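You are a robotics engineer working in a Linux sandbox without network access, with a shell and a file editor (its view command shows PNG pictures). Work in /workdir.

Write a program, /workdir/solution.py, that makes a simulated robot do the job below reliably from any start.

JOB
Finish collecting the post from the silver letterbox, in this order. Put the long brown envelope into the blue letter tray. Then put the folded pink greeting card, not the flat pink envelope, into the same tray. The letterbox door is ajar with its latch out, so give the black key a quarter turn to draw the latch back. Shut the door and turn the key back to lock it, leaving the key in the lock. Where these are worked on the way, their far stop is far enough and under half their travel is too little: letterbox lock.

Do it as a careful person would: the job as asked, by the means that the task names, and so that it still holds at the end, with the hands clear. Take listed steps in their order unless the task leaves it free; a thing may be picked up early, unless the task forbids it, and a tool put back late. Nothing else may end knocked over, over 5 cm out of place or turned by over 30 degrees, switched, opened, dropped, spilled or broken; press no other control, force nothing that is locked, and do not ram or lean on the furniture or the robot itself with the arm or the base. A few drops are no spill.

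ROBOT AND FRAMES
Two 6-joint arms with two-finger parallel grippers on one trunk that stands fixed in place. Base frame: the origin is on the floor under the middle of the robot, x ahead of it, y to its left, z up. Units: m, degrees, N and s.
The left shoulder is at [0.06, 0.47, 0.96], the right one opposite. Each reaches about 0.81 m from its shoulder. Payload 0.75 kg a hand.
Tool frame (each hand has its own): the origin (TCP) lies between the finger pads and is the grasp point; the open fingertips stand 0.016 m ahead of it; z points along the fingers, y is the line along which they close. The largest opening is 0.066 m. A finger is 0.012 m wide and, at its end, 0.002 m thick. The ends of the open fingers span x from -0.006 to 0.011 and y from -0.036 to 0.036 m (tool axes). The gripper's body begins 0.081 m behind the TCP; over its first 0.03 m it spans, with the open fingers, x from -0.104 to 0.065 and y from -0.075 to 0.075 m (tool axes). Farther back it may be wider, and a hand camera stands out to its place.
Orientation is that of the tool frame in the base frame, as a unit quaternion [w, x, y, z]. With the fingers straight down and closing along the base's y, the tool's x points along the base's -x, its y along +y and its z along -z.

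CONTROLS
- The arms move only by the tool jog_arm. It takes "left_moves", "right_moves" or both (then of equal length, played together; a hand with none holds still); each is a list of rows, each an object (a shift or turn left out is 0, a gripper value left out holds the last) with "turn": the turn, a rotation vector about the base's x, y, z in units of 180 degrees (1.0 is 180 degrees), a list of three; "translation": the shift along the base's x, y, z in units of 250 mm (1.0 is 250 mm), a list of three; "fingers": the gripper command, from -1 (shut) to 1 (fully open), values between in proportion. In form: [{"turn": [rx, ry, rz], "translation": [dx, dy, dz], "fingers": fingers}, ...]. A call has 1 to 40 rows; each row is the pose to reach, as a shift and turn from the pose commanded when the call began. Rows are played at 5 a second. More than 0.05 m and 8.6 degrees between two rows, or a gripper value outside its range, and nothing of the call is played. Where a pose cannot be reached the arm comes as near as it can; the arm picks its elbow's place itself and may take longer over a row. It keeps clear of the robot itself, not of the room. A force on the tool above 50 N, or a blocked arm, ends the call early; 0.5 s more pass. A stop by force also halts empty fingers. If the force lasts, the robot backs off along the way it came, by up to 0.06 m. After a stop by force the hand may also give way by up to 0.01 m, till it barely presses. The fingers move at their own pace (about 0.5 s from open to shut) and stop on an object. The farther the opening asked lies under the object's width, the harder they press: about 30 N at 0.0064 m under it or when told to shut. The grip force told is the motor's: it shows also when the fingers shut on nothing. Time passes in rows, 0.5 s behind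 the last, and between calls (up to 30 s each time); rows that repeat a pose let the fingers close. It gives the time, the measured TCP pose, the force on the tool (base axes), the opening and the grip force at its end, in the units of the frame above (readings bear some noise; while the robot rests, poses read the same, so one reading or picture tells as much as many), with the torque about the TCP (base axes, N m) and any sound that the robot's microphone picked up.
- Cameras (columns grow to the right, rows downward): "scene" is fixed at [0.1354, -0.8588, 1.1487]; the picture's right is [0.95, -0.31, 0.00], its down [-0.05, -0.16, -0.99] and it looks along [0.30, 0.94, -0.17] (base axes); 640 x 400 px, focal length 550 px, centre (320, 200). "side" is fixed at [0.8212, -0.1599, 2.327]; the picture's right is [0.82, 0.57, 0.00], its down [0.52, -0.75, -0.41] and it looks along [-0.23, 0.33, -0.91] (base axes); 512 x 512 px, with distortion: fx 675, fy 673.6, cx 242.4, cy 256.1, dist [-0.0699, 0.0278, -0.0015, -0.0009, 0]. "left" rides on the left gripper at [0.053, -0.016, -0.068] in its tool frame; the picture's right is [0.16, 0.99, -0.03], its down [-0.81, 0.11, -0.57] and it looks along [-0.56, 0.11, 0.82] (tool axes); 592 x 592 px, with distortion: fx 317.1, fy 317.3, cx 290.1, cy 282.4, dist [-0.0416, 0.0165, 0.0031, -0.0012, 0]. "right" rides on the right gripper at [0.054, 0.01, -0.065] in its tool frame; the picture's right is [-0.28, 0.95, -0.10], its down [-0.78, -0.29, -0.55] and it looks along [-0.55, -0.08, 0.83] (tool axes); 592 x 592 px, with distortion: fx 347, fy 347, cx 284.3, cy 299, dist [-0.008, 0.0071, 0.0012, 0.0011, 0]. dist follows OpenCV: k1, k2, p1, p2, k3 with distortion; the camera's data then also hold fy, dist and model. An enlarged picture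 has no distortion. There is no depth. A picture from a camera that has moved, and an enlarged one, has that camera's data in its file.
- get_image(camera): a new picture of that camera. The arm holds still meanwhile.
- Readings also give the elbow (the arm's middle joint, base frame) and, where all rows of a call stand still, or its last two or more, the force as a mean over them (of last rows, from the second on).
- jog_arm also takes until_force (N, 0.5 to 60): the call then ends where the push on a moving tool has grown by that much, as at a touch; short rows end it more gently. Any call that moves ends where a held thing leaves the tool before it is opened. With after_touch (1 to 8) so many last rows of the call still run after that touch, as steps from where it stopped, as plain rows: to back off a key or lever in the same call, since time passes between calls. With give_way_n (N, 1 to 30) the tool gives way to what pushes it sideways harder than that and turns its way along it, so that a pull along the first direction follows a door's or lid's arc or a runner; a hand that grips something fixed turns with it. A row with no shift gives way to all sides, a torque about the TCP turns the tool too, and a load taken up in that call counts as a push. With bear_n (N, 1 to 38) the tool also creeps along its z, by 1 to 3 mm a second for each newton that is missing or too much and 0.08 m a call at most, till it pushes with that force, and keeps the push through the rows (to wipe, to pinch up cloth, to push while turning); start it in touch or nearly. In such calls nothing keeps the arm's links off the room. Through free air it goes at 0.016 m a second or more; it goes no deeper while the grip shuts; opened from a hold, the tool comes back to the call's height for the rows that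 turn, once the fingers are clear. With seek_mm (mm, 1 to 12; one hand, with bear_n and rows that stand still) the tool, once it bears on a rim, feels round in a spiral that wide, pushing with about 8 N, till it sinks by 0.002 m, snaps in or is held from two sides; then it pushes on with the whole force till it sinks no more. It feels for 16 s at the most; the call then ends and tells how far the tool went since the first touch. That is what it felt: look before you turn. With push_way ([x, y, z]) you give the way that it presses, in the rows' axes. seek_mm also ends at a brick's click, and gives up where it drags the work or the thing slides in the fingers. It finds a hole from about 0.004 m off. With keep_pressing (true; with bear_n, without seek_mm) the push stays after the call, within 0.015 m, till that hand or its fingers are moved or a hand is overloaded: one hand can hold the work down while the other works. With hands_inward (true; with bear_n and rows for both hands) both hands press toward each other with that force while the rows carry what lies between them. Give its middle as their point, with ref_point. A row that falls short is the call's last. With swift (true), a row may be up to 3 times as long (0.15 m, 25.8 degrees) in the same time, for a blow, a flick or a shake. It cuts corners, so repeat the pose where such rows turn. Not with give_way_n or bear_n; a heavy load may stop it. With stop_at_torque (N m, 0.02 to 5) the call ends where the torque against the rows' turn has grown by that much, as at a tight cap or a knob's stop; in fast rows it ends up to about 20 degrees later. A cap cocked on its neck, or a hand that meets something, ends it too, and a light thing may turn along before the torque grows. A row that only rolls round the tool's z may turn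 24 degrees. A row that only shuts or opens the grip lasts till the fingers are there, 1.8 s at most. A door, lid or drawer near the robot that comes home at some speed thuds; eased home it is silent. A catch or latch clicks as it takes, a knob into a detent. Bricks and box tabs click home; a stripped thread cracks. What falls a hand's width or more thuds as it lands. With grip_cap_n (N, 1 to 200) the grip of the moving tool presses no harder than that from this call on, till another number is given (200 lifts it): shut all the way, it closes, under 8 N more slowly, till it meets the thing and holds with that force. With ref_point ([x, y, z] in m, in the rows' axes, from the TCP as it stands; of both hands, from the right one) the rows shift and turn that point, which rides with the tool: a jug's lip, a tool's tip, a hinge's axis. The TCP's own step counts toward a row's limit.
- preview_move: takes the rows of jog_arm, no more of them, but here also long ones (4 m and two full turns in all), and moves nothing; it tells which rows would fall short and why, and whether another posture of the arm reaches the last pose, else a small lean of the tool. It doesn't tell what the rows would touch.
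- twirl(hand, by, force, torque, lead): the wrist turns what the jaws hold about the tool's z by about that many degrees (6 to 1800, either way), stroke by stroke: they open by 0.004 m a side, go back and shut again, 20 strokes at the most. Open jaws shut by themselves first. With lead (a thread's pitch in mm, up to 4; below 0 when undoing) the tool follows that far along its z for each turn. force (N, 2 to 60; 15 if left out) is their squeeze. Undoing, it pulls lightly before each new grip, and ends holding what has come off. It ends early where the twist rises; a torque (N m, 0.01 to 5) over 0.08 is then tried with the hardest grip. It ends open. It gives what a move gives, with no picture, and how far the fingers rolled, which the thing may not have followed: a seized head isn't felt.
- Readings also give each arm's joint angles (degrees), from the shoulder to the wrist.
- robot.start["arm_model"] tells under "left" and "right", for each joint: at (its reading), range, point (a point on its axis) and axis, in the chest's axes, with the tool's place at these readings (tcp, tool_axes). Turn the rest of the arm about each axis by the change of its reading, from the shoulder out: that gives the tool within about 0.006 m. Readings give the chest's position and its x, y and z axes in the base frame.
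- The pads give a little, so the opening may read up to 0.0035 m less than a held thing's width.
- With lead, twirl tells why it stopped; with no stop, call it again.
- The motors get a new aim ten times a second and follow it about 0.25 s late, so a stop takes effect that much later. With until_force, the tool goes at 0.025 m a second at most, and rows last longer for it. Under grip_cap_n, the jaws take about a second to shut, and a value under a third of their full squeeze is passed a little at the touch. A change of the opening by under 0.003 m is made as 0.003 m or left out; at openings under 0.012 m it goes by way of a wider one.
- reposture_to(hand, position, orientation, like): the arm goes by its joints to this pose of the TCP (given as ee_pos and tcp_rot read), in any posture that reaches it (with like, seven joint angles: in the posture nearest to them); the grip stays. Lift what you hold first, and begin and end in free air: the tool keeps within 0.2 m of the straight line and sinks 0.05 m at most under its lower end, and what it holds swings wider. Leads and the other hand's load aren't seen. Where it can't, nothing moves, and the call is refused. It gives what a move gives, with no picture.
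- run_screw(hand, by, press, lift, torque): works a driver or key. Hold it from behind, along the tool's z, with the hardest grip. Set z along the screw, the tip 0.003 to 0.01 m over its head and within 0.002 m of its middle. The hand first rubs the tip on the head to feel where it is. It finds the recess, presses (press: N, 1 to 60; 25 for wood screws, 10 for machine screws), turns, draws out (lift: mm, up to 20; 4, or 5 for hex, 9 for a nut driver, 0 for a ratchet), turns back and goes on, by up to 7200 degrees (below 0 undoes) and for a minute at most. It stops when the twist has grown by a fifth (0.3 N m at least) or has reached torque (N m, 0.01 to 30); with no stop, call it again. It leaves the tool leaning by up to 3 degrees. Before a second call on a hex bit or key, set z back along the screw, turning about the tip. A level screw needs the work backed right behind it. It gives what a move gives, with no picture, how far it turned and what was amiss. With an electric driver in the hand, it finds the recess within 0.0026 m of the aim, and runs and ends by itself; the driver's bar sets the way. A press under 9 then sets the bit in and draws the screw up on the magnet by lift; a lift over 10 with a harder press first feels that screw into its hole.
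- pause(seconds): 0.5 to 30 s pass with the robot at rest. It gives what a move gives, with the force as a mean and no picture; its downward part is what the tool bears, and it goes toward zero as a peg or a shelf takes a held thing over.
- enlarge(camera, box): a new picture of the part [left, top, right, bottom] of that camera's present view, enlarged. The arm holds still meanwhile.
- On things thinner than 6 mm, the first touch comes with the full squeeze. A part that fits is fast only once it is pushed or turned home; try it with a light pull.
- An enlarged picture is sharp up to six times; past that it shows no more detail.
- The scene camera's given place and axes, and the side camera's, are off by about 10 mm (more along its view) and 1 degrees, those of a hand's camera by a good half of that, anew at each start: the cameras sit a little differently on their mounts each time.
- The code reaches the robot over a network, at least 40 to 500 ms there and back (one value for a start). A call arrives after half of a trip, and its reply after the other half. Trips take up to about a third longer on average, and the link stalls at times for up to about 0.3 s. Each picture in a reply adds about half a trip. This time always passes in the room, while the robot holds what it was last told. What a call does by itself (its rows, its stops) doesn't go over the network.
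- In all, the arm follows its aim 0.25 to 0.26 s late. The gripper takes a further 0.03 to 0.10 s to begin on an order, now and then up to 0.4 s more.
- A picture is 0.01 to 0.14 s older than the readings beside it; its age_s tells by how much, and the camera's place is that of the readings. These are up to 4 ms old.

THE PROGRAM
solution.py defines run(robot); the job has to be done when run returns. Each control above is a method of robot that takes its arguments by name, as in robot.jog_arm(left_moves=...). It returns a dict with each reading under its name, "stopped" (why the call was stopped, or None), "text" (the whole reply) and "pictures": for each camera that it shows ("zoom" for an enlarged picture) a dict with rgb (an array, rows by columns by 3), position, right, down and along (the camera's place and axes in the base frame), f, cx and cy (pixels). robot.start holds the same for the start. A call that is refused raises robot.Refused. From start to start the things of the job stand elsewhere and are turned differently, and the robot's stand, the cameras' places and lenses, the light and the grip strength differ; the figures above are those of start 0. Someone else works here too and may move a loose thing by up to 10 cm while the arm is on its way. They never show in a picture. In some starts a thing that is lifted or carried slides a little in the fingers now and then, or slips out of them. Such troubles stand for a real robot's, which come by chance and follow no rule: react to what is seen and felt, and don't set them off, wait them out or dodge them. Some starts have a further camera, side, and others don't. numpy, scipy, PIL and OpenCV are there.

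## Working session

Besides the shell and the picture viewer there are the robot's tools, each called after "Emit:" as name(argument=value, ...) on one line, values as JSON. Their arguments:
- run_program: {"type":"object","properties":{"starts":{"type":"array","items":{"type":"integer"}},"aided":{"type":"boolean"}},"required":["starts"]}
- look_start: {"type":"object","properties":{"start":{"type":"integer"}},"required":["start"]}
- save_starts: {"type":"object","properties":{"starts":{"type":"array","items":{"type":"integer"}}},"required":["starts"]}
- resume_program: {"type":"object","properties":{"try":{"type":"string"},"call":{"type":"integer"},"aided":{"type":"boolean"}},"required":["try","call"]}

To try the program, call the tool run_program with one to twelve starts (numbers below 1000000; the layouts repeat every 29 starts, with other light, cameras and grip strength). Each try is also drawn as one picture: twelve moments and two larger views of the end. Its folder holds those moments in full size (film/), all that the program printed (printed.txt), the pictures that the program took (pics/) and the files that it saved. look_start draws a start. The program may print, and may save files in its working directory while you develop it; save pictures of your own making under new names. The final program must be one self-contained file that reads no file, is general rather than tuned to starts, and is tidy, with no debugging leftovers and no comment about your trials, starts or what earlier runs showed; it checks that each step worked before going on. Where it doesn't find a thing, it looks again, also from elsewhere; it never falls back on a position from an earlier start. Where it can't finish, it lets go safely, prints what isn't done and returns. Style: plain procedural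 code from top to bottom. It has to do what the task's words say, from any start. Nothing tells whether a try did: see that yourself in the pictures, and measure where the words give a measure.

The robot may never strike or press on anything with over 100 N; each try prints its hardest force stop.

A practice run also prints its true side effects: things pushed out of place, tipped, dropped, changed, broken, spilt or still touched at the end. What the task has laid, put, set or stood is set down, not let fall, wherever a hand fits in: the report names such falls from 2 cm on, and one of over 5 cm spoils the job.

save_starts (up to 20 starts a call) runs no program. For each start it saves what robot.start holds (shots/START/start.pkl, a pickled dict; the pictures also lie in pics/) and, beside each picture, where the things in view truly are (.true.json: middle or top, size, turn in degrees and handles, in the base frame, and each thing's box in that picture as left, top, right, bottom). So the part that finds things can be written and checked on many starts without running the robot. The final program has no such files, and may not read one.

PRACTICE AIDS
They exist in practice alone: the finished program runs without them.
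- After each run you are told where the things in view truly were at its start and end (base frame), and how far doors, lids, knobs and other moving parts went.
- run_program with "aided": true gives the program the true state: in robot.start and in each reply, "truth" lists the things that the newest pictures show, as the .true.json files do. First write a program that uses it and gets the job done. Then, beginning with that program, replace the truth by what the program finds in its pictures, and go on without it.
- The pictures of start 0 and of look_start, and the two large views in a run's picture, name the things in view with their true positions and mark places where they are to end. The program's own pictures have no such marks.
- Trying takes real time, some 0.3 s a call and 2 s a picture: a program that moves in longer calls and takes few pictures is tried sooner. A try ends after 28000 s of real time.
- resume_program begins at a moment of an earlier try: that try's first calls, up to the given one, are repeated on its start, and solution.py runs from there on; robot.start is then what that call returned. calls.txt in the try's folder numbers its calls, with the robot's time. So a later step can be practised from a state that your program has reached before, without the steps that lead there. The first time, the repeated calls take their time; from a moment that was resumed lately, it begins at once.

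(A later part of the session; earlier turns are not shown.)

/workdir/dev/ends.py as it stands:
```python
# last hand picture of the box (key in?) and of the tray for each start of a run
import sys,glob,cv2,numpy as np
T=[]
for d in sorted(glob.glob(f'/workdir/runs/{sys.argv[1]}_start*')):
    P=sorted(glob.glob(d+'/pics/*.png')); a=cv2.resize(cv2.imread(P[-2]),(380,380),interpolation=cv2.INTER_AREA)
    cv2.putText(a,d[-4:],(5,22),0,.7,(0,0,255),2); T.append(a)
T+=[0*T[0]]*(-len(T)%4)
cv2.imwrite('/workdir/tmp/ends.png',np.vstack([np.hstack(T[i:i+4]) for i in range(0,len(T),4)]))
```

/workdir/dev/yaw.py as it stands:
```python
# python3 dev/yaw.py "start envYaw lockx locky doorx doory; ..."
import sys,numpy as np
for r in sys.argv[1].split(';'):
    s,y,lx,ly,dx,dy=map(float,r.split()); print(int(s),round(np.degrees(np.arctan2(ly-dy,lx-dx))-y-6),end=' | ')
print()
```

Emit:
run_program(starts=[6218,6219,6220,6221,6222,6223,6224,6225,6226,6227,6228,6229])

```text
start 6218: the program ran to its end; ended at 378 s after 143 calls; force stops 0; side effects: none; picture: runs/104_start6218/film.png
truly, at the start (base frame, m): brown envelope middle [0.62, 0.008, 0.933], turned -96.0 degrees; in tray middle [0.55, 0.315, 0.693], turned -94.0 degrees; greeting card middle [0.499, -0.248, 0.732], turned 95.0 degrees; letterbox lock middle [0.509, -0.059, 0.795], turned to 0.0 degrees (shut 0.0, open 90.0); letterbox door middle [0.535, -0.003, 0.79], turned to 25.0 degrees (shut 0.0, open 112.0); black key middle [0.5, -0.045, 0.795], turned -31.0 degrees; letterbox middle [0.609, -0.017, 0.798], turned -96.0 degrees
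truly, at the end (base frame, m): brown envelope middle [0.593, 0.31, 0.667], turned -5.0 degrees; in tray middle [0.55, 0.315, 0.693], turned -94.0 degrees; greeting card middle [0.561, 0.303, 0.694], turned 83.0 degrees; letterbox lock middle [0.576, -0.072, 0.795], turned to 0.1 degrees (shut 0.0, open 90.0); letterbox door middle [0.572, -0.011, 0.79], turned to 0.1 degrees (shut 0.0, open 112.0)
truly, parts that move: letterbox lock turns from 0 (shut) to 90 (open) degrees: 0 at the start, 0 to 90 on the way, 0.1 at the end; letterbox door turns from 0 (shut) to 112 (open) degrees: 25 at the start, -0 to 25 on the way, 0.1 at the end; letter scale tare button slides from 0 (shut) to 2 (open) mm: -0 at the start, -0 to -0 on the way, -0 at the end

start 6219: the program ran to its end; ended at 327 s after 149 calls; force stops 0; side effects: none; picture: runs/104_start6219/film.png
truly, at the start (base frame, m): brown envelope middle [0.636, 0.046, 0.986], turned -89.0 degrees; in tray middle [0.453, 0.402, 0.732], turned 167.0 degrees; greeting card middle [0.251, -0.246, 0.773], turned -144.0 degrees; letterbox lock middle [0.527, -0.038, 0.84], turned to 0.0 degrees (shut 0.0, open 90.0); letterbox door middle [0.548, 0.024, 0.835], turned to 25.0 degrees (shut 0.0, open 112.0); black key middle [0.516, -0.025, 0.839], turned -24.0 degrees
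truly, at the end (base frame, m): brown envelope middle [0.477, 0.399, 0.705], turned -103.0 degrees; in tray middle [0.453, 0.402, 0.732], turned 167.0 degrees; greeting card middle [0.436, 0.408, 0.733], turned -32.0 degrees; letterbox lock middle [0.59, -0.047, 0.84], turned to 0.1 degrees (shut 0.0, open 90.0); letterbox door middle [0.58, 0.017, 0.835], turned to 0.1 degrees (shut 0.0, open 112.0)
truly, parts that move: letterbox lock turns from 0 (shut) to 90 (open) degrees: 0 at the start, 0 to 90 on the way, 0.1 at the end; letterbox door turns from 0 (shut) to 112 (open) degrees: 25 at the start, -0 to 25 on the way, 0.1 at the end

start 6220: the program ran to its end; ended at 294 s after 139 calls; force stops 0; side effects: none; picture: runs/104_start6220/film.png
truly, at the start (base frame, m): brown envelope middle [0.622, 0.107, 0.967], turned -85.0 degrees; in tray middle [0.454, 0.379, 0.716], turned -21.0 degrees; greeting card middle [0.311, -0.049, 0.756], turned -119.0 degrees; letterbox lock middle [0.521, 0.016, 0.822], turned to 0.0 degrees (shut 0.0, open 90.0); letterbox door middle [0.537, 0.079, 0.817], turned to 25.0 degrees (shut 0.0, open 112.0); black key middle [0.51, 0.028, 0.822], turned -20.0 degrees; letterbox middle [0.615, 0.078, 0.825], turned -85.0 degrees
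truly, at the end (base frame, m): brown envelope middle [0.476, 0.42, 0.689], turned 65.0 degrees; in tray middle [0.455, 0.379, 0.716], turned -21.0 degrees; greeting card middle [0.452, 0.394, 0.716], turned -13.0 degrees; letterbox lock middle [0.599, 0.015, 0.822], turned to 0.1 degrees (shut 0.0, open 90.0); letterbox door middle [0.578, 0.076, 0.817], turned to 0.2 degrees (shut 0.0, open 112.0)
truly, parts that move: letterbox lock turns from 0 (shut) to 90 (open) degrees: 0 at the start, 0 to 90 on the way, 0.1 at the end; letterbox door turns from 0 (shut) to 112 (open) degrees: 25 at the start, -0 to 25 on the way, 0.2 at the end

start 6221: the program ran to its end; ended at 385 s after 156 calls; force stops 0; side effects: none; picture: runs/104_start6221/film.png
truly, at the start (base frame, m): brown envelope middle [0.622, -0.025, 0.935], turned -94.0 degrees; in tray middle [0.609, 0.284, 0.692], turned 17.0 degrees; greeting card middle [0.394, -0.35, 0.731], turned -87.0 degrees; letterbox lock middle [0.512, -0.096, 0.795], turned to 0.0 degrees (shut 0.0, open 90.0); letterbox door middle [0.536, -0.038, 0.79], turned to 25.0 degrees (shut 0.0, open 112.0); black key middle [0.502, -0.082, 0.795], turned -29.0 degrees; letterbox middle [0.611, -0.051, 0.798], turned -94.0 degrees
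truly, at the end (base frame, m): brown envelope middle [0.614, 0.262, 0.666], turned -74.0 degrees; in tray middle [0.609, 0.284, 0.692], turned 17.0 degrees; greeting card middle [0.622, 0.238, 0.692], turned -157.0 degrees; letterbox lock middle [0.579, -0.106, 0.795], turned to 0.0 degrees (shut 0.0, open 90.0); letterbox door middle [0.574, -0.044, 0.79], turned to -0.0 degrees (shut 0.0, open 112.0)
truly, parts that move: letterbox lock turns from 0 (shut) to 90 (open) degrees: 0 at the start, 0 to 90 on the way, 0 at the end; letterbox door turns from 0 (shut) to 112 (open) degrees: 25 at the start, -0 to 25 on the way, -0 at the end; letter scale tare button slides from 0 (shut) to 2 (open) mm: -0 at the start, -0 to -0 on the way, -0 at the end

start 6222: the program ran to its end; ended at 290 s after 126 calls; force stops 0; side effects: none; picture: runs/104_start6222/film.png
truly, at the start (base frame, m): brown envelope middle [0.462, 0.457, 0.961], turned -47.0 degrees; in tray middle [0.18, 0.657, 0.712], turned -161.0 degrees; greeting card middle [0.444, 0.121, 0.752], turned -46.0 degrees; letterbox lock middle [0.438, 0.324, 0.817], turned to 0.0 degrees (shut 0.0, open 90.0); letterbox door middle [0.412, 0.383, 0.812], turned to 25.0 degrees (shut 0.0, open 112.0); letterbox middle [0.474, 0.43, 0.82], turned -47.0 degrees; black key middle [0.421, 0.327, 0.817], turned 18.0 degrees
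truly, at the end (base frame, m): brown envelope middle [0.195, 0.677, 0.685], turned -71.0 degrees; in tray middle [0.18, 0.657, 0.712], turned -161.0 degrees; greeting card middle [0.188, 0.641, 0.712], turned -157.0 degrees; letterbox lock middle [0.496, 0.36, 0.817], turned to 0.1 degrees (shut 0.0, open 90.0); letterbox door middle [0.446, 0.4, 0.812], turned to 0.0 degrees (shut 0.0, open 112.0)
truly, parts that move: letterbox lock turns from 0 (shut) to 90 (open) degrees: 0 at the start, 0 to 90 on the way, 0.1 at the end; letterbox door turns from 0 (shut) to 112 (open) degrees: 25 at the start, -0 to 25 on the way, 0 at the end

start 6223: the program ran to its end; ended at 273 s after 132 calls; force stops 0; side effects: none; picture: runs/104_start6223/film.png
truly, at the start (base frame, m): brown envelope middle [0.65, 0.167, 1.058], turned -85.0 degrees; in tray middle [0.621, 0.439, 0.784], turned -103.0 degrees; greeting card middle [0.349, -0.098, 0.828], turned -117.0 degrees; letterbox lock middle [0.541, 0.066, 0.9], turned to 0.0 degrees (shut 0.0, open 90.0); letterbox door middle [0.558, 0.135, 0.895], turned to 25.0 degrees (shut 0.0, open 112.0); black key middle [0.528, 0.079, 0.9], turned -20.0 degrees; letterbox middle [0.643, 0.134, 0.904], turned -85.0 degrees
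truly, at the end (base frame, m): brown envelope middle [0.648, 0.449, 0.755], turned -13.0 degrees; in tray middle [0.62, 0.44, 0.784], turned -103.0 degrees; greeting card middle [0.631, 0.418, 0.785], turned 66.0 degrees; letterbox lock middle [0.614, 0.059, 0.9], turned to 0.1 degrees (shut 0.0, open 90.0); letterbox door middle [0.599, 0.128, 0.895], turned to 0.1 degrees (shut 0.0, open 112.0)
truly, parts that move: letterbox lock turns from 0 (shut) to 90 (open) degrees: 0 at the start, 0 to 90 on the way, 0.1 at the end; letterbox door turns from 0 (shut) to 112 (open) degrees: 25 at the start, -0 to 25 on the way, 0.1 at the end

start 6224: the program ran to its end; ended at 264 s after 122 calls; force stops 0; side effects: none; picture: runs/104_start6224/film.png
truly, at the start (base frame, m): brown envelope middle [0.653, 0.057, 1.048], turned -95.0 degrees; in tray middle [0.439, 0.385, 0.778], turned 84.0 degrees; greeting card middle [0.347, -0.135, 0.821], turned 101.0 degrees; letterbox lock middle [0.528, -0.021, 0.892], turned to 0.0 degrees (shut 0.0, open 90.0); letterbox door middle [0.557, 0.043, 0.887], turned to 25.0 degrees (shut 0.0, open 112.0); black key middle [0.518, -0.006, 0.892], turned -30.0 degrees
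truly, at the end (base frame, m): brown envelope middle [0.481, 0.4, 0.748], turned -5.0 degrees; in tray middle [0.439, 0.385, 0.778], turned 84.0 degrees; greeting card middle [0.443, 0.4, 0.778], turned 169.0 degrees; letterbox lock middle [0.602, -0.045, 0.892], turned to 0.1 degrees (shut 0.0, open 90.0); letterbox door middle [0.598, 0.025, 0.887], turned to 0.2 degrees (shut 0.0, open 112.0)
truly, parts that move: letterbox lock turns from 0 (shut) to 90 (open) degrees: 0 at the start, 0 to 90 on the way, 0.1 at the end; letterbox door turns from 0 (shut) to 112 (open) degrees: 25 at the start, -0 to 25 on the way, 0.2 at the end

start 6225: the program ran to its end; ended at 271 s after 116 calls; force stops 0; side effects: none; picture: runs/104_start6225/film.png
truly, at the start (base frame, m): brown envelope middle [0.631, 0.071, 0.963], turned -86.0 degrees; in tray middle [0.522, 0.376, 0.713], turned -86.0 degrees; greeting card middle [0.408, -0.135, 0.753], turned 83.0 degrees; letterbox lock middle [0.529, -0.018, 0.819], turned to 0.0 degrees (shut 0.0, open 90.0); letterbox door middle [0.545, 0.045, 0.814], turned to 25.0 degrees (shut 0.0, open 112.0); black key middle [0.517, -0.005, 0.819], turned -21.0 degrees; letterbox middle [0.623, 0.043, 0.822], turned -86.0 degrees
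truly, at the end (base frame, m): brown envelope middle [0.535, 0.374, 0.686], turned 3.0 degrees; in tray middle [0.523, 0.376, 0.713], turned -86.0 degrees; greeting card middle [0.534, 0.366, 0.713], turned -175.0 degrees; letterbox lock middle [0.604, -0.021, 0.819], turned to 0.1 degrees (shut 0.0, open 90.0); letterbox door middle [0.586, 0.041, 0.814], turned to 0.1 degrees (shut 0.0, open 112.0)
truly, parts that move: letterbox lock turns from 0 (shut) to 90 (open) degrees: 0 at the start, 0 to 90 on the way, 0.1 at the end; letterbox door turns from 0 (shut) to 112 (open) degrees: 25 at the start, -0 to 25 on the way, 0.1 at the end

start 6226: the program ran to its end; ended at 295 s after 132 calls; force stops 0; side effects: none; picture: runs/104_start6226/film.png
truly, at the start (base frame, m): brown envelope middle [0.455, 0.5, 0.986], turned -43.0 degrees; in tray middle [0.181, 0.651, 0.732], turned -55.0 degrees; greeting card middle [0.427, 0.215, 0.773], turned -37.0 degrees; letterbox lock middle [0.44, 0.363, 0.84], turned to 0.0 degrees (shut 0.0, open 90.0); letterbox door middle [0.41, 0.421, 0.835], turned to 25.0 degrees (shut 0.0, open 112.0); black key middle [0.423, 0.365, 0.84], turned 22.0 degrees; letterbox middle [0.469, 0.473, 0.843], turned -43.0 degrees
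truly, at the end (base frame, m): brown envelope middle [0.193, 0.702, 0.705], turned 31.0 degrees; in tray middle [0.181, 0.651, 0.732], turned -55.0 degrees; greeting card middle [0.191, 0.68, 0.733], turned -84.0 degrees; letterbox lock middle [0.499, 0.407, 0.84], turned to 0.1 degrees (shut 0.0, open 90.0); letterbox door middle [0.445, 0.444, 0.835], turned to 0.0 degrees (shut 0.0, open 112.0); letterbox middle [0.473, 0.477, 0.843], turned -41.0 degrees; black key middle [0.483, 0.4, 0.84], turned 51.0 degrees
truly, parts that move: letterbox lock turns from 0 (shut) to 90 (open) degrees: 0 at the start, 0 to 90 on the way, 0.1 at the end; letterbox door turns from 0 (shut) to 112 (open) degrees: 25 at the start, -0 to 25 on the way, 0 at the end

start 6227: the program ran to its end; ended at 391 s after 154 calls; force stops 0; side effects: none; picture: runs/104_start6227/film.png
truly, at the start (base frame, m): brown envelope middle [0.637, -0.042, 0.94], turned -94.0 degrees; in tray middle [0.528, 0.304, 0.701], turned 33.0 degrees; greeting card middle [0.39, -0.176, 0.739], turned -9.0 degrees; letterbox lock middle [0.528, -0.112, 0.802], turned to 0.0 degrees (shut 0.0, open 90.0); letterbox door middle [0.552, -0.055, 0.798], turned to 25.0 degrees (shut 0.0, open 112.0); black key middle [0.519, -0.098, 0.802], turned -29.0 degrees; letterbox middle [0.626, -0.068, 0.805], turned -94.0 degrees
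truly, at the end (base frame, m): brown envelope middle [0.558, 0.282, 0.675], turned -39.0 degrees; in tray middle [0.528, 0.304, 0.701], turned 33.0 degrees; greeting card middle [0.526, 0.265, 0.701], turned 0.0 degrees; letterbox lock middle [0.605, -0.132, 0.802], turned to 0.1 degrees (shut 0.0, open 90.0); letterbox door middle [0.601, -0.07, 0.798], turned to 0.2 degrees (shut 0.0, open 112.0)
truly, parts that move: letterbox lock turns from 0 (shut) to 90 (open) degrees: 0 at the start, 0 to 90 on the way, 0.1 at the end; letterbox door turns from 0 (shut) to 112 (open) degrees: 25 at the start, -0 to 25 on the way, 0.2 at the end; cabinet door turns from 0 (shut) to 115 (open) degrees: 0 at the start, 0 to 0 on the way, 0 at the end

start 6228: the program ran to its end; ended at 314 s after 126 calls; force stops 0; side effects: none; picture: runs/104_start6228/film.png
truly, at the start (base frame, m): brown envelope middle [0.684, -0.396, 1.074], turned -96.0 degrees; in tray middle [0.562, -0.038, 0.799], turned -47.0 degrees; greeting card middle [0.424, -0.786, 0.844], turned -17.0 degrees; letterbox lock middle [0.556, -0.474, 0.916], turned to 0.0 degrees (shut 0.0, open 90.0); letterbox door middle [0.586, -0.41, 0.91], turned to 25.0 degrees (shut 0.0, open 112.0); black key middle [0.546, -0.459, 0.915], turned -31.0 degrees
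truly, at the end (base frame, m): brown envelope middle [0.585, -0.022, 0.77], turned 18.0 degrees; in tray middle [0.562, -0.038, 0.799], turned -47.0 degrees; greeting card middle [0.579, -0.049, 0.8], turned -73.0 degrees; letterbox lock middle [0.639, -0.496, 0.916], turned to 0.0 degrees (shut 0.0, open 90.0); letterbox door middle [0.634, -0.426, 0.91], turned to -0.0 degrees (shut 0.0, open 112.0); black key middle [0.621, -0.487, 0.915], turned -2.0 degrees
truly, parts that move: letterbox lock turns from 0 (shut) to 90 (open) degrees: 0 at the start, 0 to 90 on the way, 0 at the end; letterbox door turns from 0 (shut) to 112 (open) degrees: 25 at the start, -0 to 25 on the way, -0 at the end; letter scale tare button slides from 0 (shut) to 2 (open) mm: -0 at the start, -0 to -0 on the way, -0 at the end

start 6229: the program ran to its end; ended at 243 s after 115 calls; force stops 0; side effects: none; picture: runs/104_start6229/film.png
truly, at the start (base frame, m): brown envelope middle [0.667, 0.157, 1.08], turned -89.0 degrees; in tray middle [0.421, 0.373, 0.801], turned 6.0 degrees; greeting card middle [0.303, -0.191, 0.846], turned 77.0 degrees; letterbox lock middle [0.548, 0.061, 0.919], turned to 0.0 degrees (shut 0.0, open 90.0); letterbox door middle [0.57, 0.13, 0.914], turned to 25.0 degrees (shut 0.0, open 112.0); black key middle [0.536, 0.076, 0.919], turned -24.0 degrees
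truly, at the end (base frame, m): brown envelope middle [0.415, 0.345, 0.771], turned -100.0 degrees; in tray middle [0.421, 0.373, 0.801], turned 6.0 degrees; greeting card middle [0.416, 0.363, 0.802], turned 78.0 degrees; letterbox lock middle [0.625, 0.05, 0.919], turned to 0.0 degrees (shut 0.0, open 90.0); letterbox door middle [0.612, 0.121, 0.914], turned to 0.2 degrees (shut 0.0, open 112.0)
truly, parts that move: letterbox lock turns from 0 (shut) to 90 (open) degrees: 0 at the start, 0 to 90 on the way, 0 at the end; letterbox door turns from 0 (shut) to 112 (open) degrees: 25 at the start, -0 to 25 on the way, 0.2 at the end
```

```bash
cd /workdir && cmp solution.py final_103.py && echo same; cat runs/104_start*/printed.txt; python3 dev/yaw.py "6218 -96 0.576 -0.072 0.572 -0.011; 6219 -89 0.59 -0.047 0.58 0.017; 6220 -85 0.599 0.015 0.578 0.076; 6221 -94 0.579 -0.106 0.574 -0.044; 6222 -47 0.496 0.36 0.446 0.4; 6223 -85 0.614 0.059 0.599 0.128; 6224 -95 0.602 -0.045 0.598 0.025; 6225 -86 0.604 -0.021 0.586 0.041; 6226 -43 0.499 0.407 0.445 0.444; 6227 -94 0.605 -0.132 0.601 -0.07; 6228 -96 0.639 -0.496 0.634 -0.426; 6229 -89 0.625 0.05 0.612 0.121"; python3 dev/ends.py 104
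```

```text
same
6218 4 | 6219 2 | 6220 8 | 6221 3 | 6222 2 | 6223 1 | 6224 2 | 6225 6 | 6226 3 | 6227 2 | 6228 4 | 6229 3 | 
```

View /workdir/tmp/ends.png

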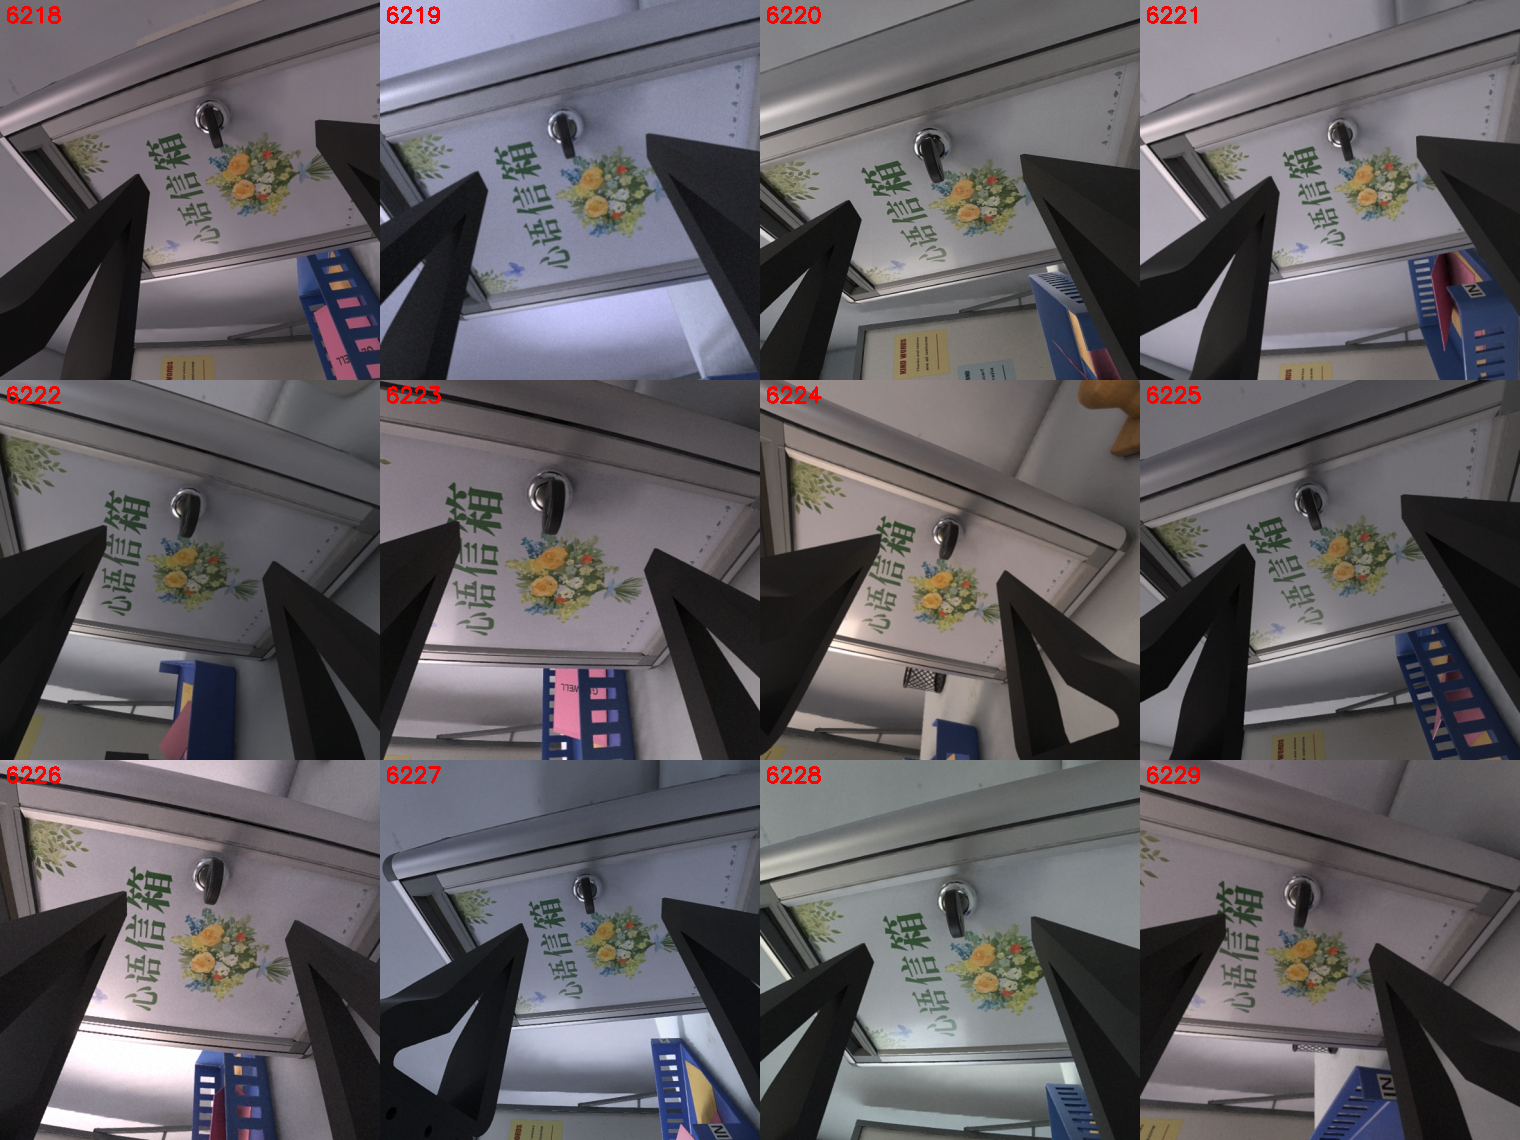

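Emit:
run_program(starts=[6230,6231,6232,6233,6234,6242,6250,6251,6247,6257,6240,6271])

```text
start 6230: the program ran to its end; ended at 321 s after 145 calls; force stops 0; side effects: none; picture: runs/105_start6230/film.png
truly, at the start (base frame, m): brown envelope middle [0.664, -0.078, 0.95], turned -92.0 degrees; in tray middle [0.525, 0.284, 0.706], turned 85.0 degrees; greeting card middle [0.304, -0.286, 0.745], turned 95.0 degrees; letterbox lock middle [0.555, -0.154, 0.809], turned to 0.0 degrees (shut 0.0, open 90.0); letterbox door middle [0.578, -0.095, 0.805], turned to 25.0 degrees (shut 0.0, open 112.0); black key middle [0.546, -0.14, 0.809], turned -27.0 degrees
truly, at the end (base frame, m): brown envelope middle [0.563, 0.277, 0.679], turned -2.0 degrees; in tray middle [0.525, 0.284, 0.706], turned 85.0 degrees; greeting card middle [0.577, 0.268, 0.706], turned -110.0 degrees; letterbox lock middle [0.633, -0.168, 0.809], turned to 0.1 degrees (shut 0.0, open 90.0); letterbox door middle [0.624, -0.106, 0.805], turned to 0.2 degrees (shut 0.0, open 112.0)
truly, parts that move: letterbox lock turns from 0 (shut) to 90 (open) degrees: 0 at the start, 0 to 90 on the way, 0.1 at the end; letterbox door turns from 0 (shut) to 112 (open) degrees: 25 at the start, -0 to 25 on the way, 0.2 at the end; cabinet door turns from 0 (shut) to 115 (open) degrees: 0 at the start, 0 to 0 on the way, 0 at the end

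start 6231: the program ran to its end; ended at 395 s after 151 calls; force stops 0; side effects: none; picture: runs/105_start6231/film.png
truly, at the start (base frame, m): brown envelope middle [0.67, -0.081, 0.939], turned -85.0 degrees; in tray middle [0.582, 0.216, 0.696], turned -152.0 degrees; greeting card middle [0.446, -0.282, 0.735], turned 81.0 degrees; letterbox lock middle [0.572, -0.168, 0.799], turned to 0.0 degrees (shut 0.0, open 90.0); letterbox door middle [0.587, -0.108, 0.795], turned to 25.0 degrees (shut 0.0, open 112.0); black key middle [0.561, -0.157, 0.799], turned -20.0 degrees
truly, at the end (base frame, m): brown envelope middle [0.597, 0.181, 0.67], turned -76.0 degrees; in tray middle [0.582, 0.216, 0.696], turned -152.0 degrees; greeting card middle [0.592, 0.203, 0.697], turned -146.0 degrees; letterbox lock middle [0.641, -0.175, 0.799], turned to 0.1 degrees (shut 0.0, open 90.0); letterbox door middle [0.627, -0.114, 0.795], turned to 0.2 degrees (shut 0.0, open 112.0)
truly, parts that move: letterbox lock turns from 0 (shut) to 90 (open) degrees: 0 at the start, 0 to 90 on the way, 0.1 at the end; letterbox door turns from 0 (shut) to 112 (open) degrees: 25 at the start, -0 to 25 on the way, 0.2 at the end

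start 6232: the program ran to its end; ended at 262 s after 109 calls; force stops 0; side effects: none; picture: runs/105_start6232/film.png
truly, at the start (base frame, m): brown envelope middle [0.636, -0.134, 0.948], turned -93.0 degrees; in tray middle [0.516, 0.169, 0.702], turned 178.0 degrees; greeting card middle [0.369, -0.207, 0.741], turned 25.0 degrees; letterbox lock middle [0.525, -0.207, 0.806], turned to 0.0 degrees (shut 0.0, open 90.0); letterbox door middle [0.549, -0.149, 0.801], turned to 25.0 degrees (shut 0.0, open 112.0); black key middle [0.515, -0.194, 0.806], turned -28.0 degrees
truly, at the end (base frame, m): brown envelope middle [0.502, 0.139, 0.675], turned -106.0 degrees; in tray middle [0.515, 0.169, 0.702], turned 178.0 degrees; greeting card middle [0.479, 0.16, 0.702], turned 94.0 degrees; letterbox lock middle [0.595, -0.22, 0.806], turned to 0.1 degrees (shut 0.0, open 90.0); letterbox door middle [0.589, -0.156, 0.801], turned to 0.1 degrees (shut 0.0, open 112.0)
truly, parts that move: letterbox lock turns from 0 (shut) to 90 (open) degrees: 0 at the start, 0 to 90 on the way, 0.1 at the end; letterbox door turns from 0 (shut) to 112 (open) degrees: 25 at the start, -0 to 25 on the way, 0.1 at the end

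start 6233: the program ran to its end; ended at 308 s after 125 calls; force stops 0; side effects: none; picture: runs/105_start6233/film.png
truly, at the start (base frame, m): brown envelope middle [0.448, 0.499, 0.957], turned -46.0 degrees; in tray middle [0.153, 0.638, 0.71], turned 79.0 degrees; greeting card middle [0.493, 0.233, 0.75], turned 78.0 degrees; letterbox lock middle [0.426, 0.368, 0.815], turned to 0.0 degrees (shut 0.0, open 90.0); letterbox door middle [0.4, 0.425, 0.81], turned to 25.0 degrees (shut 0.0, open 112.0); black key middle [0.41, 0.37, 0.815], turned 19.0 degrees; letterbox middle [0.46, 0.473, 0.818], turned -46.0 degrees; kitchen roll middle [0.478, 0.655, 0.781], turned -168.0 degrees
truly, at the end (base frame, m): brown envelope middle [0.157, 0.69, 0.684], turned -14.0 degrees; in tray middle [0.153, 0.638, 0.71], turned 79.0 degrees; greeting card middle [0.15, 0.629, 0.71], turned 102.0 degrees; letterbox lock middle [0.488, 0.406, 0.815], turned to 0.0 degrees (shut 0.0, open 90.0); letterbox door middle [0.438, 0.445, 0.81], turned to 0.0 degrees (shut 0.0, open 112.0); letterbox middle [0.467, 0.475, 0.818], turned -43.0 degrees
truly, parts that move: letterbox lock turns from 0 (shut) to 90 (open) degrees: 0 at the start, 0 to 90 on the way, 0 at the end; letterbox door turns from 0 (shut) to 112 (open) degrees: 25 at the start, -0 to 25 on the way, 0 at the end

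start 6234: the program ran to its end; ended at 322 s after 150 calls; force stops 0; side effects: none; picture: runs/105_start6234/film.png
truly, at the start (base frame, m): brown envelope middle [0.621, -0.247, 1.051], turned -135.0 degrees; in tray middle [0.657, 0.212, 0.779], turned -4.0 degrees; greeting card middle [0.335, -0.13, 0.823], turned -110.0 degrees; letterbox lock middle [0.474, -0.228, 0.894], turned to 0.0 degrees (shut 0.0, open 90.0); letterbox door middle [0.537, -0.197, 0.889], turned to 25.0 degrees (shut 0.0, open 112.0); black key middle [0.476, -0.209, 0.894], turned -70.0 degrees; letterbox middle [0.59, -0.263, 0.898], turned -135.0 degrees
truly, at the end (base frame, m): brown envelope middle [0.667, 0.244, 0.749], turned 61.0 degrees; in tray middle [0.657, 0.212, 0.779], turned -4.0 degrees; greeting card middle [0.637, 0.176, 0.78], turned 6.0 degrees; letterbox door middle [0.56, -0.232, 0.889], turned to -0.0 degrees (shut 0.0, open 112.0); black key middle [0.51, -0.27, 0.894], turned -44.0 degrees
truly, parts that move: letterbox lock turns from 0 (shut) to 90 (open) degrees: 0 at the start, 0 to 90 on the way, 0 at the end; letterbox door turns from 0 (shut) to 112 (open) degrees: 25 at the start, -0 to 25 on the way, -0 at the end

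start 6242: the program ran to its end; ended at 286 s after 138 calls; force stops 0; side effects: none; picture: runs/105_start6242/film.png
truly, at the start (base frame, m): brown envelope middle [0.617, 0.094, 0.929], turned -85.0 degrees; in tray middle [0.424, 0.383, 0.69], turned -68.0 degrees; greeting card middle [0.399, -0.038, 0.728], turned -110.0 degrees; letterbox lock middle [0.521, 0.008, 0.792], turned to 0.0 degrees (shut 0.0, open 90.0); letterbox door middle [0.536, 0.068, 0.787], turned to 25.0 degrees (shut 0.0, open 112.0); black key middle [0.51, 0.019, 0.791], turned -20.0 degrees; letterbox middle [0.611, 0.068, 0.795], turned -85.0 degrees
truly, at the end (base frame, m): brown envelope middle [0.431, 0.377, 0.664], turned 21.0 degrees; in tray middle [0.424, 0.383, 0.69], turned -68.0 degrees; greeting card middle [0.463, 0.376, 0.691], turned 94.0 degrees; letterbox lock middle [0.592, 0.005, 0.792], turned to 0.0 degrees (shut 0.0, open 90.0); letterbox door middle [0.574, 0.064, 0.787], turned to 0.0 degrees (shut 0.0, open 112.0)
truly, parts that move: letterbox lock turns from 0 (shut) to 90 (open) degrees: 0 at the start, 0 to 90 on the way, 0 at the end; letterbox door turns from 0 (shut) to 112 (open) degrees: 25 at the start, -0 to 25 on the way, 0 at the end

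start 6250: the program ran to its end; ended at 368 s after 149 calls; force stops 0; side effects: none; picture: runs/105_start6250/film.png
truly, at the start (base frame, m): brown envelope middle [0.622, -0.025, 0.935], turned -94.0 degrees; in tray middle [0.609, 0.284, 0.692], turned 17.0 degrees; greeting card middle [0.394, -0.35, 0.731], turned -87.0 degrees; letterbox lock middle [0.512, -0.096, 0.795], turned to 0.0 degrees (shut 0.0, open 90.0); letterbox door middle [0.536, -0.038, 0.79], turned to 25.0 degrees (shut 0.0, open 112.0); black key middle [0.502, -0.082, 0.795], turned -29.0 degrees; letterbox middle [0.611, -0.051, 0.798], turned -94.0 degrees; kitchen roll middle [0.693, -0.264, 0.762], turned -46.0 degrees; ink pad middle [0.504, -0.446, 0.669], turned -37.0 degrees
truly, at the end (base frame, m): brown envelope middle [0.62, 0.248, 0.666], turned -73.0 degrees; in tray middle [0.609, 0.284, 0.692], turned 17.0 degrees; greeting card middle [0.632, 0.247, 0.692], turned -142.0 degrees; letterbox lock middle [0.585, -0.108, 0.795], turned to 0.1 degrees (shut 0.0, open 90.0); letterbox door middle [0.575, -0.046, 0.79], turned to 0.0 degrees (shut 0.0, open 112.0)
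truly, parts that move: letterbox lock turns from 0 (shut) to 90 (open) degrees: 0 at the start, 0 to 90 on the way, 0.1 at the end; letterbox door turns from 0 (shut) to 112 (open) degrees: 25 at the start, -0 to 25 on the way, 0 at the end; letter scale tare button slides from 0 (shut) to 2 (open) mm: -0 at the start, -0 to -0 on the way, -0 at the end

start 6251: the program ran to its end; ended at 310 s after 144 calls; force stops 0; side effects: none; picture: runs/105_start6251/film.png
truly, at the start (base frame, m): brown envelope middle [0.462, 0.457, 0.961], turned -47.0 degrees; in tray middle [0.18, 0.657, 0.712], turned -161.0 degrees; greeting card middle [0.444, 0.121, 0.751], turned -46.0 degrees; letterbox lock middle [0.438, 0.324, 0.817], turned to 0.0 degrees (shut 0.0, open 90.0); letterbox door middle [0.412, 0.383, 0.812], turned to 25.0 degrees (shut 0.0, open 112.0); black key middle [0.421, 0.327, 0.817], turned 18.0 degrees; letterbox middle [0.474, 0.43, 0.82], turned -47.0 degrees
truly, at the end (base frame, m): brown envelope middle [0.195, 0.685, 0.685], turned -69.0 degrees; in tray middle [0.18, 0.657, 0.712], turned -161.0 degrees; greeting card middle [0.166, 0.637, 0.712], turned -156.0 degrees; letterbox lock middle [0.496, 0.365, 0.817], turned to 2.7 degrees (shut 0.0, open 90.0); letterbox door middle [0.445, 0.405, 0.812], turned to 0.2 degrees (shut 0.0, open 112.0)
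truly, parts that move: letterbox lock turns from 0 (shut) to 90 (open) degrees: 0 at the start, 0 to 90 on the way, 2.7 at the end; letterbox door turns from 0 (shut) to 112 (open) degrees: 25 at the start, -0 to 25 on the way, 0.2 at the end

start 6247: the program ran to its end; ended at 341 s after 144 calls; force stops 0; side effects: none; picture: runs/105_start6247/film.png
truly, at the start (base frame, m): brown envelope middle [0.62, 0.007, 0.933], turned -96.0 degrees; in tray middle [0.55, 0.315, 0.693], turned -94.0 degrees; greeting card middle [0.499, -0.248, 0.732], turned 95.0 degrees; letterbox lock middle [0.509, -0.059, 0.795], turned to 0.0 degrees (shut 0.0, open 90.0); letterbox door middle [0.535, -0.003, 0.79], turned to 25.0 degrees (shut 0.0, open 112.0); black key middle [0.5, -0.045, 0.795], turned -31.0 degrees; letterbox middle [0.609, -0.018, 0.798], turned -96.0 degrees
truly, at the end (base frame, m): brown envelope middle [0.597, 0.315, 0.667], turned -4.0 degrees; in tray middle [0.55, 0.315, 0.693], turned -94.0 degrees; greeting card middle [0.556, 0.305, 0.694], turned 81.0 degrees; letterbox lock middle [0.578, -0.073, 0.795], turned to 0.1 degrees (shut 0.0, open 90.0); letterbox door middle [0.571, -0.011, 0.79], turned to 0.0 degrees (shut 0.0, open 112.0)
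truly, parts that move: letterbox lock turns from 0 (shut) to 90 (open) degrees: 0 at the start, 0 to 90 on the way, 0.1 at the end; letterbox door turns from 0 (shut) to 112 (open) degrees: 25 at the start, -0 to 25 on the way, 0 at the end; letter scale tare button slides from 0 (shut) to 2 (open) mm: -0 at the start, -0 to -0 on the way, -0 at the end

start 6257: the program ran to its end; ended at 314 s after 140 calls; force stops 0; side effects: none; picture: runs/105_start6257/film.png
truly, at the start (base frame, m): brown envelope middle [0.684, -0.396, 1.074], turned -96.0 degrees; in tray middle [0.562, -0.038, 0.799], turned -47.0 degrees; greeting card middle [0.424, -0.787, 0.844], turned -17.0 degrees; letterbox lock middle [0.556, -0.474, 0.916], turned to 0.0 degrees (shut 0.0, open 90.0); letterbox door middle [0.586, -0.41, 0.91], turned to 25.0 degrees (shut 0.0, open 112.0); black key middle [0.546, -0.459, 0.915], turned -31.0 degrees; pen pot middle [0.403, -0.618, 0.814], turned 42.0 degrees
truly, at the end (base frame, m): brown envelope middle [0.598, -0.036, 0.77], turned 20.0 degrees; in tray middle [0.562, -0.038, 0.799], turned -47.0 degrees; greeting card middle [0.581, -0.048, 0.8], turned -82.0 degrees; letterbox lock middle [0.632, -0.496, 0.916], turned to 0.0 degrees (shut 0.0, open 90.0); letterbox door middle [0.629, -0.426, 0.91], turned to 0.2 degrees (shut 0.0, open 112.0); black key middle [0.615, -0.487, 0.915], turned -4.0 degrees
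truly, parts that move: letterbox lock turns from 0 (shut) to 90 (open) degrees: 0 at the start, 0 to 90 on the way, 0 at the end; letterbox door turns from 0 (shut) to 112 (open) degrees: 25 at the start, -0 to 25 on the way, 0.2 at the end; letter scale tare button slides from 0 (shut) to 2 (open) mm: -0 at the start, -0 to -0 on the way, -0 at the end

start 6240: the program ran to its end; ended at 346 s after 143 calls; force stops 0; side effects: none; picture: runs/105_start6240/film.png
truly, at the start (base frame, m): brown envelope middle [0.66, 0.051, 0.965], turned -87.0 degrees; in tray middle [0.394, 0.347, 0.715], turned -154.0 degrees; greeting card middle [0.489, -0.204, 0.755], turned 130.0 degrees; letterbox lock middle [0.556, -0.035, 0.821], turned to 0.0 degrees (shut 0.0, open 90.0); letterbox door middle [0.574, 0.027, 0.816], turned to 25.0 degrees (shut 0.0, open 112.0); black key middle [0.545, -0.023, 0.821], turned -22.0 degrees; letterbox middle [0.652, 0.023, 0.824], turned -87.0 degrees
truly, at the end (base frame, m): brown envelope middle [0.404, 0.31, 0.688], turned -79.0 degrees; in tray middle [0.393, 0.348, 0.715], turned -154.0 degrees; greeting card middle [0.394, 0.309, 0.716], turned 8.0 degrees; letterbox lock middle [0.631, -0.038, 0.821], turned to 0.0 degrees (shut 0.0, open 90.0); letterbox door middle [0.612, 0.023, 0.816], turned to 0.0 degrees (shut 0.0, open 112.0)
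truly, parts that move: letterbox lock turns from 0 (shut) to 90 (open) degrees: 0 at the start, 0 to 90 on the way, 0 at the end; letterbox door turns from 0 (shut) to 112 (open) degrees: 25 at the start, -0 to 25 on the way, 0 at the end; cabinet door turns from 0 (shut) to 115 (open) degrees: 0 at the start, 0 to 0 on the way, 0 at the end; letter scale tare button slides from 0 (shut) to 2 (open) mm: -0 at the start, -0 to -0 on the way, -0 at the end

start 6271: the program ran to its end; ended at 268 s after 139 calls; force stops 0; side effects: none; picture: runs/105_start6271/film.png
truly, at the start (base frame, m): brown envelope middle [0.617, 0.095, 0.929], turned -85.0 degrees; in tray middle [0.424, 0.383, 0.69], turned -68.0 degrees; greeting card middle [0.399, -0.038, 0.728], turned -110.0 degrees; letterbox lock middle [0.521, 0.008, 0.792], turned to 0.0 degrees (shut 0.0, open 90.0); letterbox door middle [0.536, 0.068, 0.787], turned to 25.0 degrees (shut 0.0, open 112.0); black key middle [0.51, 0.019, 0.791], turned -20.0 degrees; letterbox middle [0.611, 0.068, 0.795], turned -85.0 degrees
truly, at the end (base frame, m): brown envelope middle [0.464, 0.397, 0.664], turned 21.0 degrees; in tray middle [0.424, 0.383, 0.69], turned -68.0 degrees; greeting card middle [0.467, 0.378, 0.691], turned 88.0 degrees; letterbox lock middle [0.589, 0.008, 0.792], turned to 0.1 degrees (shut 0.0, open 90.0); letterbox door middle [0.569, 0.066, 0.787], turned to 0.2 degrees (shut 0.0, open 112.0)
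truly, parts that move: letterbox lock turns from 0 (shut) to 90 (open) degrees: 0 at the start, 0 to 90 on the way, 0.1 at the end; letterbox door turns from 0 (shut) to 112 (open) degrees: 25 at the start, -0 to 25 on the way, 0.2 at the end; cabinet door turns from 0 (shut) to 115 (open) degrees: 0 at the start, 0 to 0 on the way, 0 at the end
```

```bash
cd /workdir && cmp solution.py final_103.py && echo same; echo "printed:"; cat runs/105_start*/printed.txt; python3 dev/yaw.py "6230 -92 0.633 -0.168 0.624 -0.106; 6231 -85 0.641 -0.175 0.627 -0.114; 6232 -93 0.595 -0.22 0.589 -0.156; 6233 -46 0.488 0.406 0.438 0.445; 6242 -85 0.592 0.005 0.574 0.064; 6250 -94 0.585 -0.108 0.575 -0.046; 6251 -47 0.496 0.365 0.445 0.405; 6247 -96 0.578 -0.073 0.571 -0.011; 6257 -96 0.632 -0.496 0.629 -0.426; 6240 -87 0.631 -0.038 0.612 0.023; 6271 -85 0.589 0.008 0.569 0.066"; python3 dev/ends.py 105
```

```text
same
printed:
6230 4 | 6231 2 | 6232 2 | 6233 2 | 6242 6 | 6250 7 | 6251 3 | 6247 6 | 6257 2 | 6240 8 | 6271 8 | 
```

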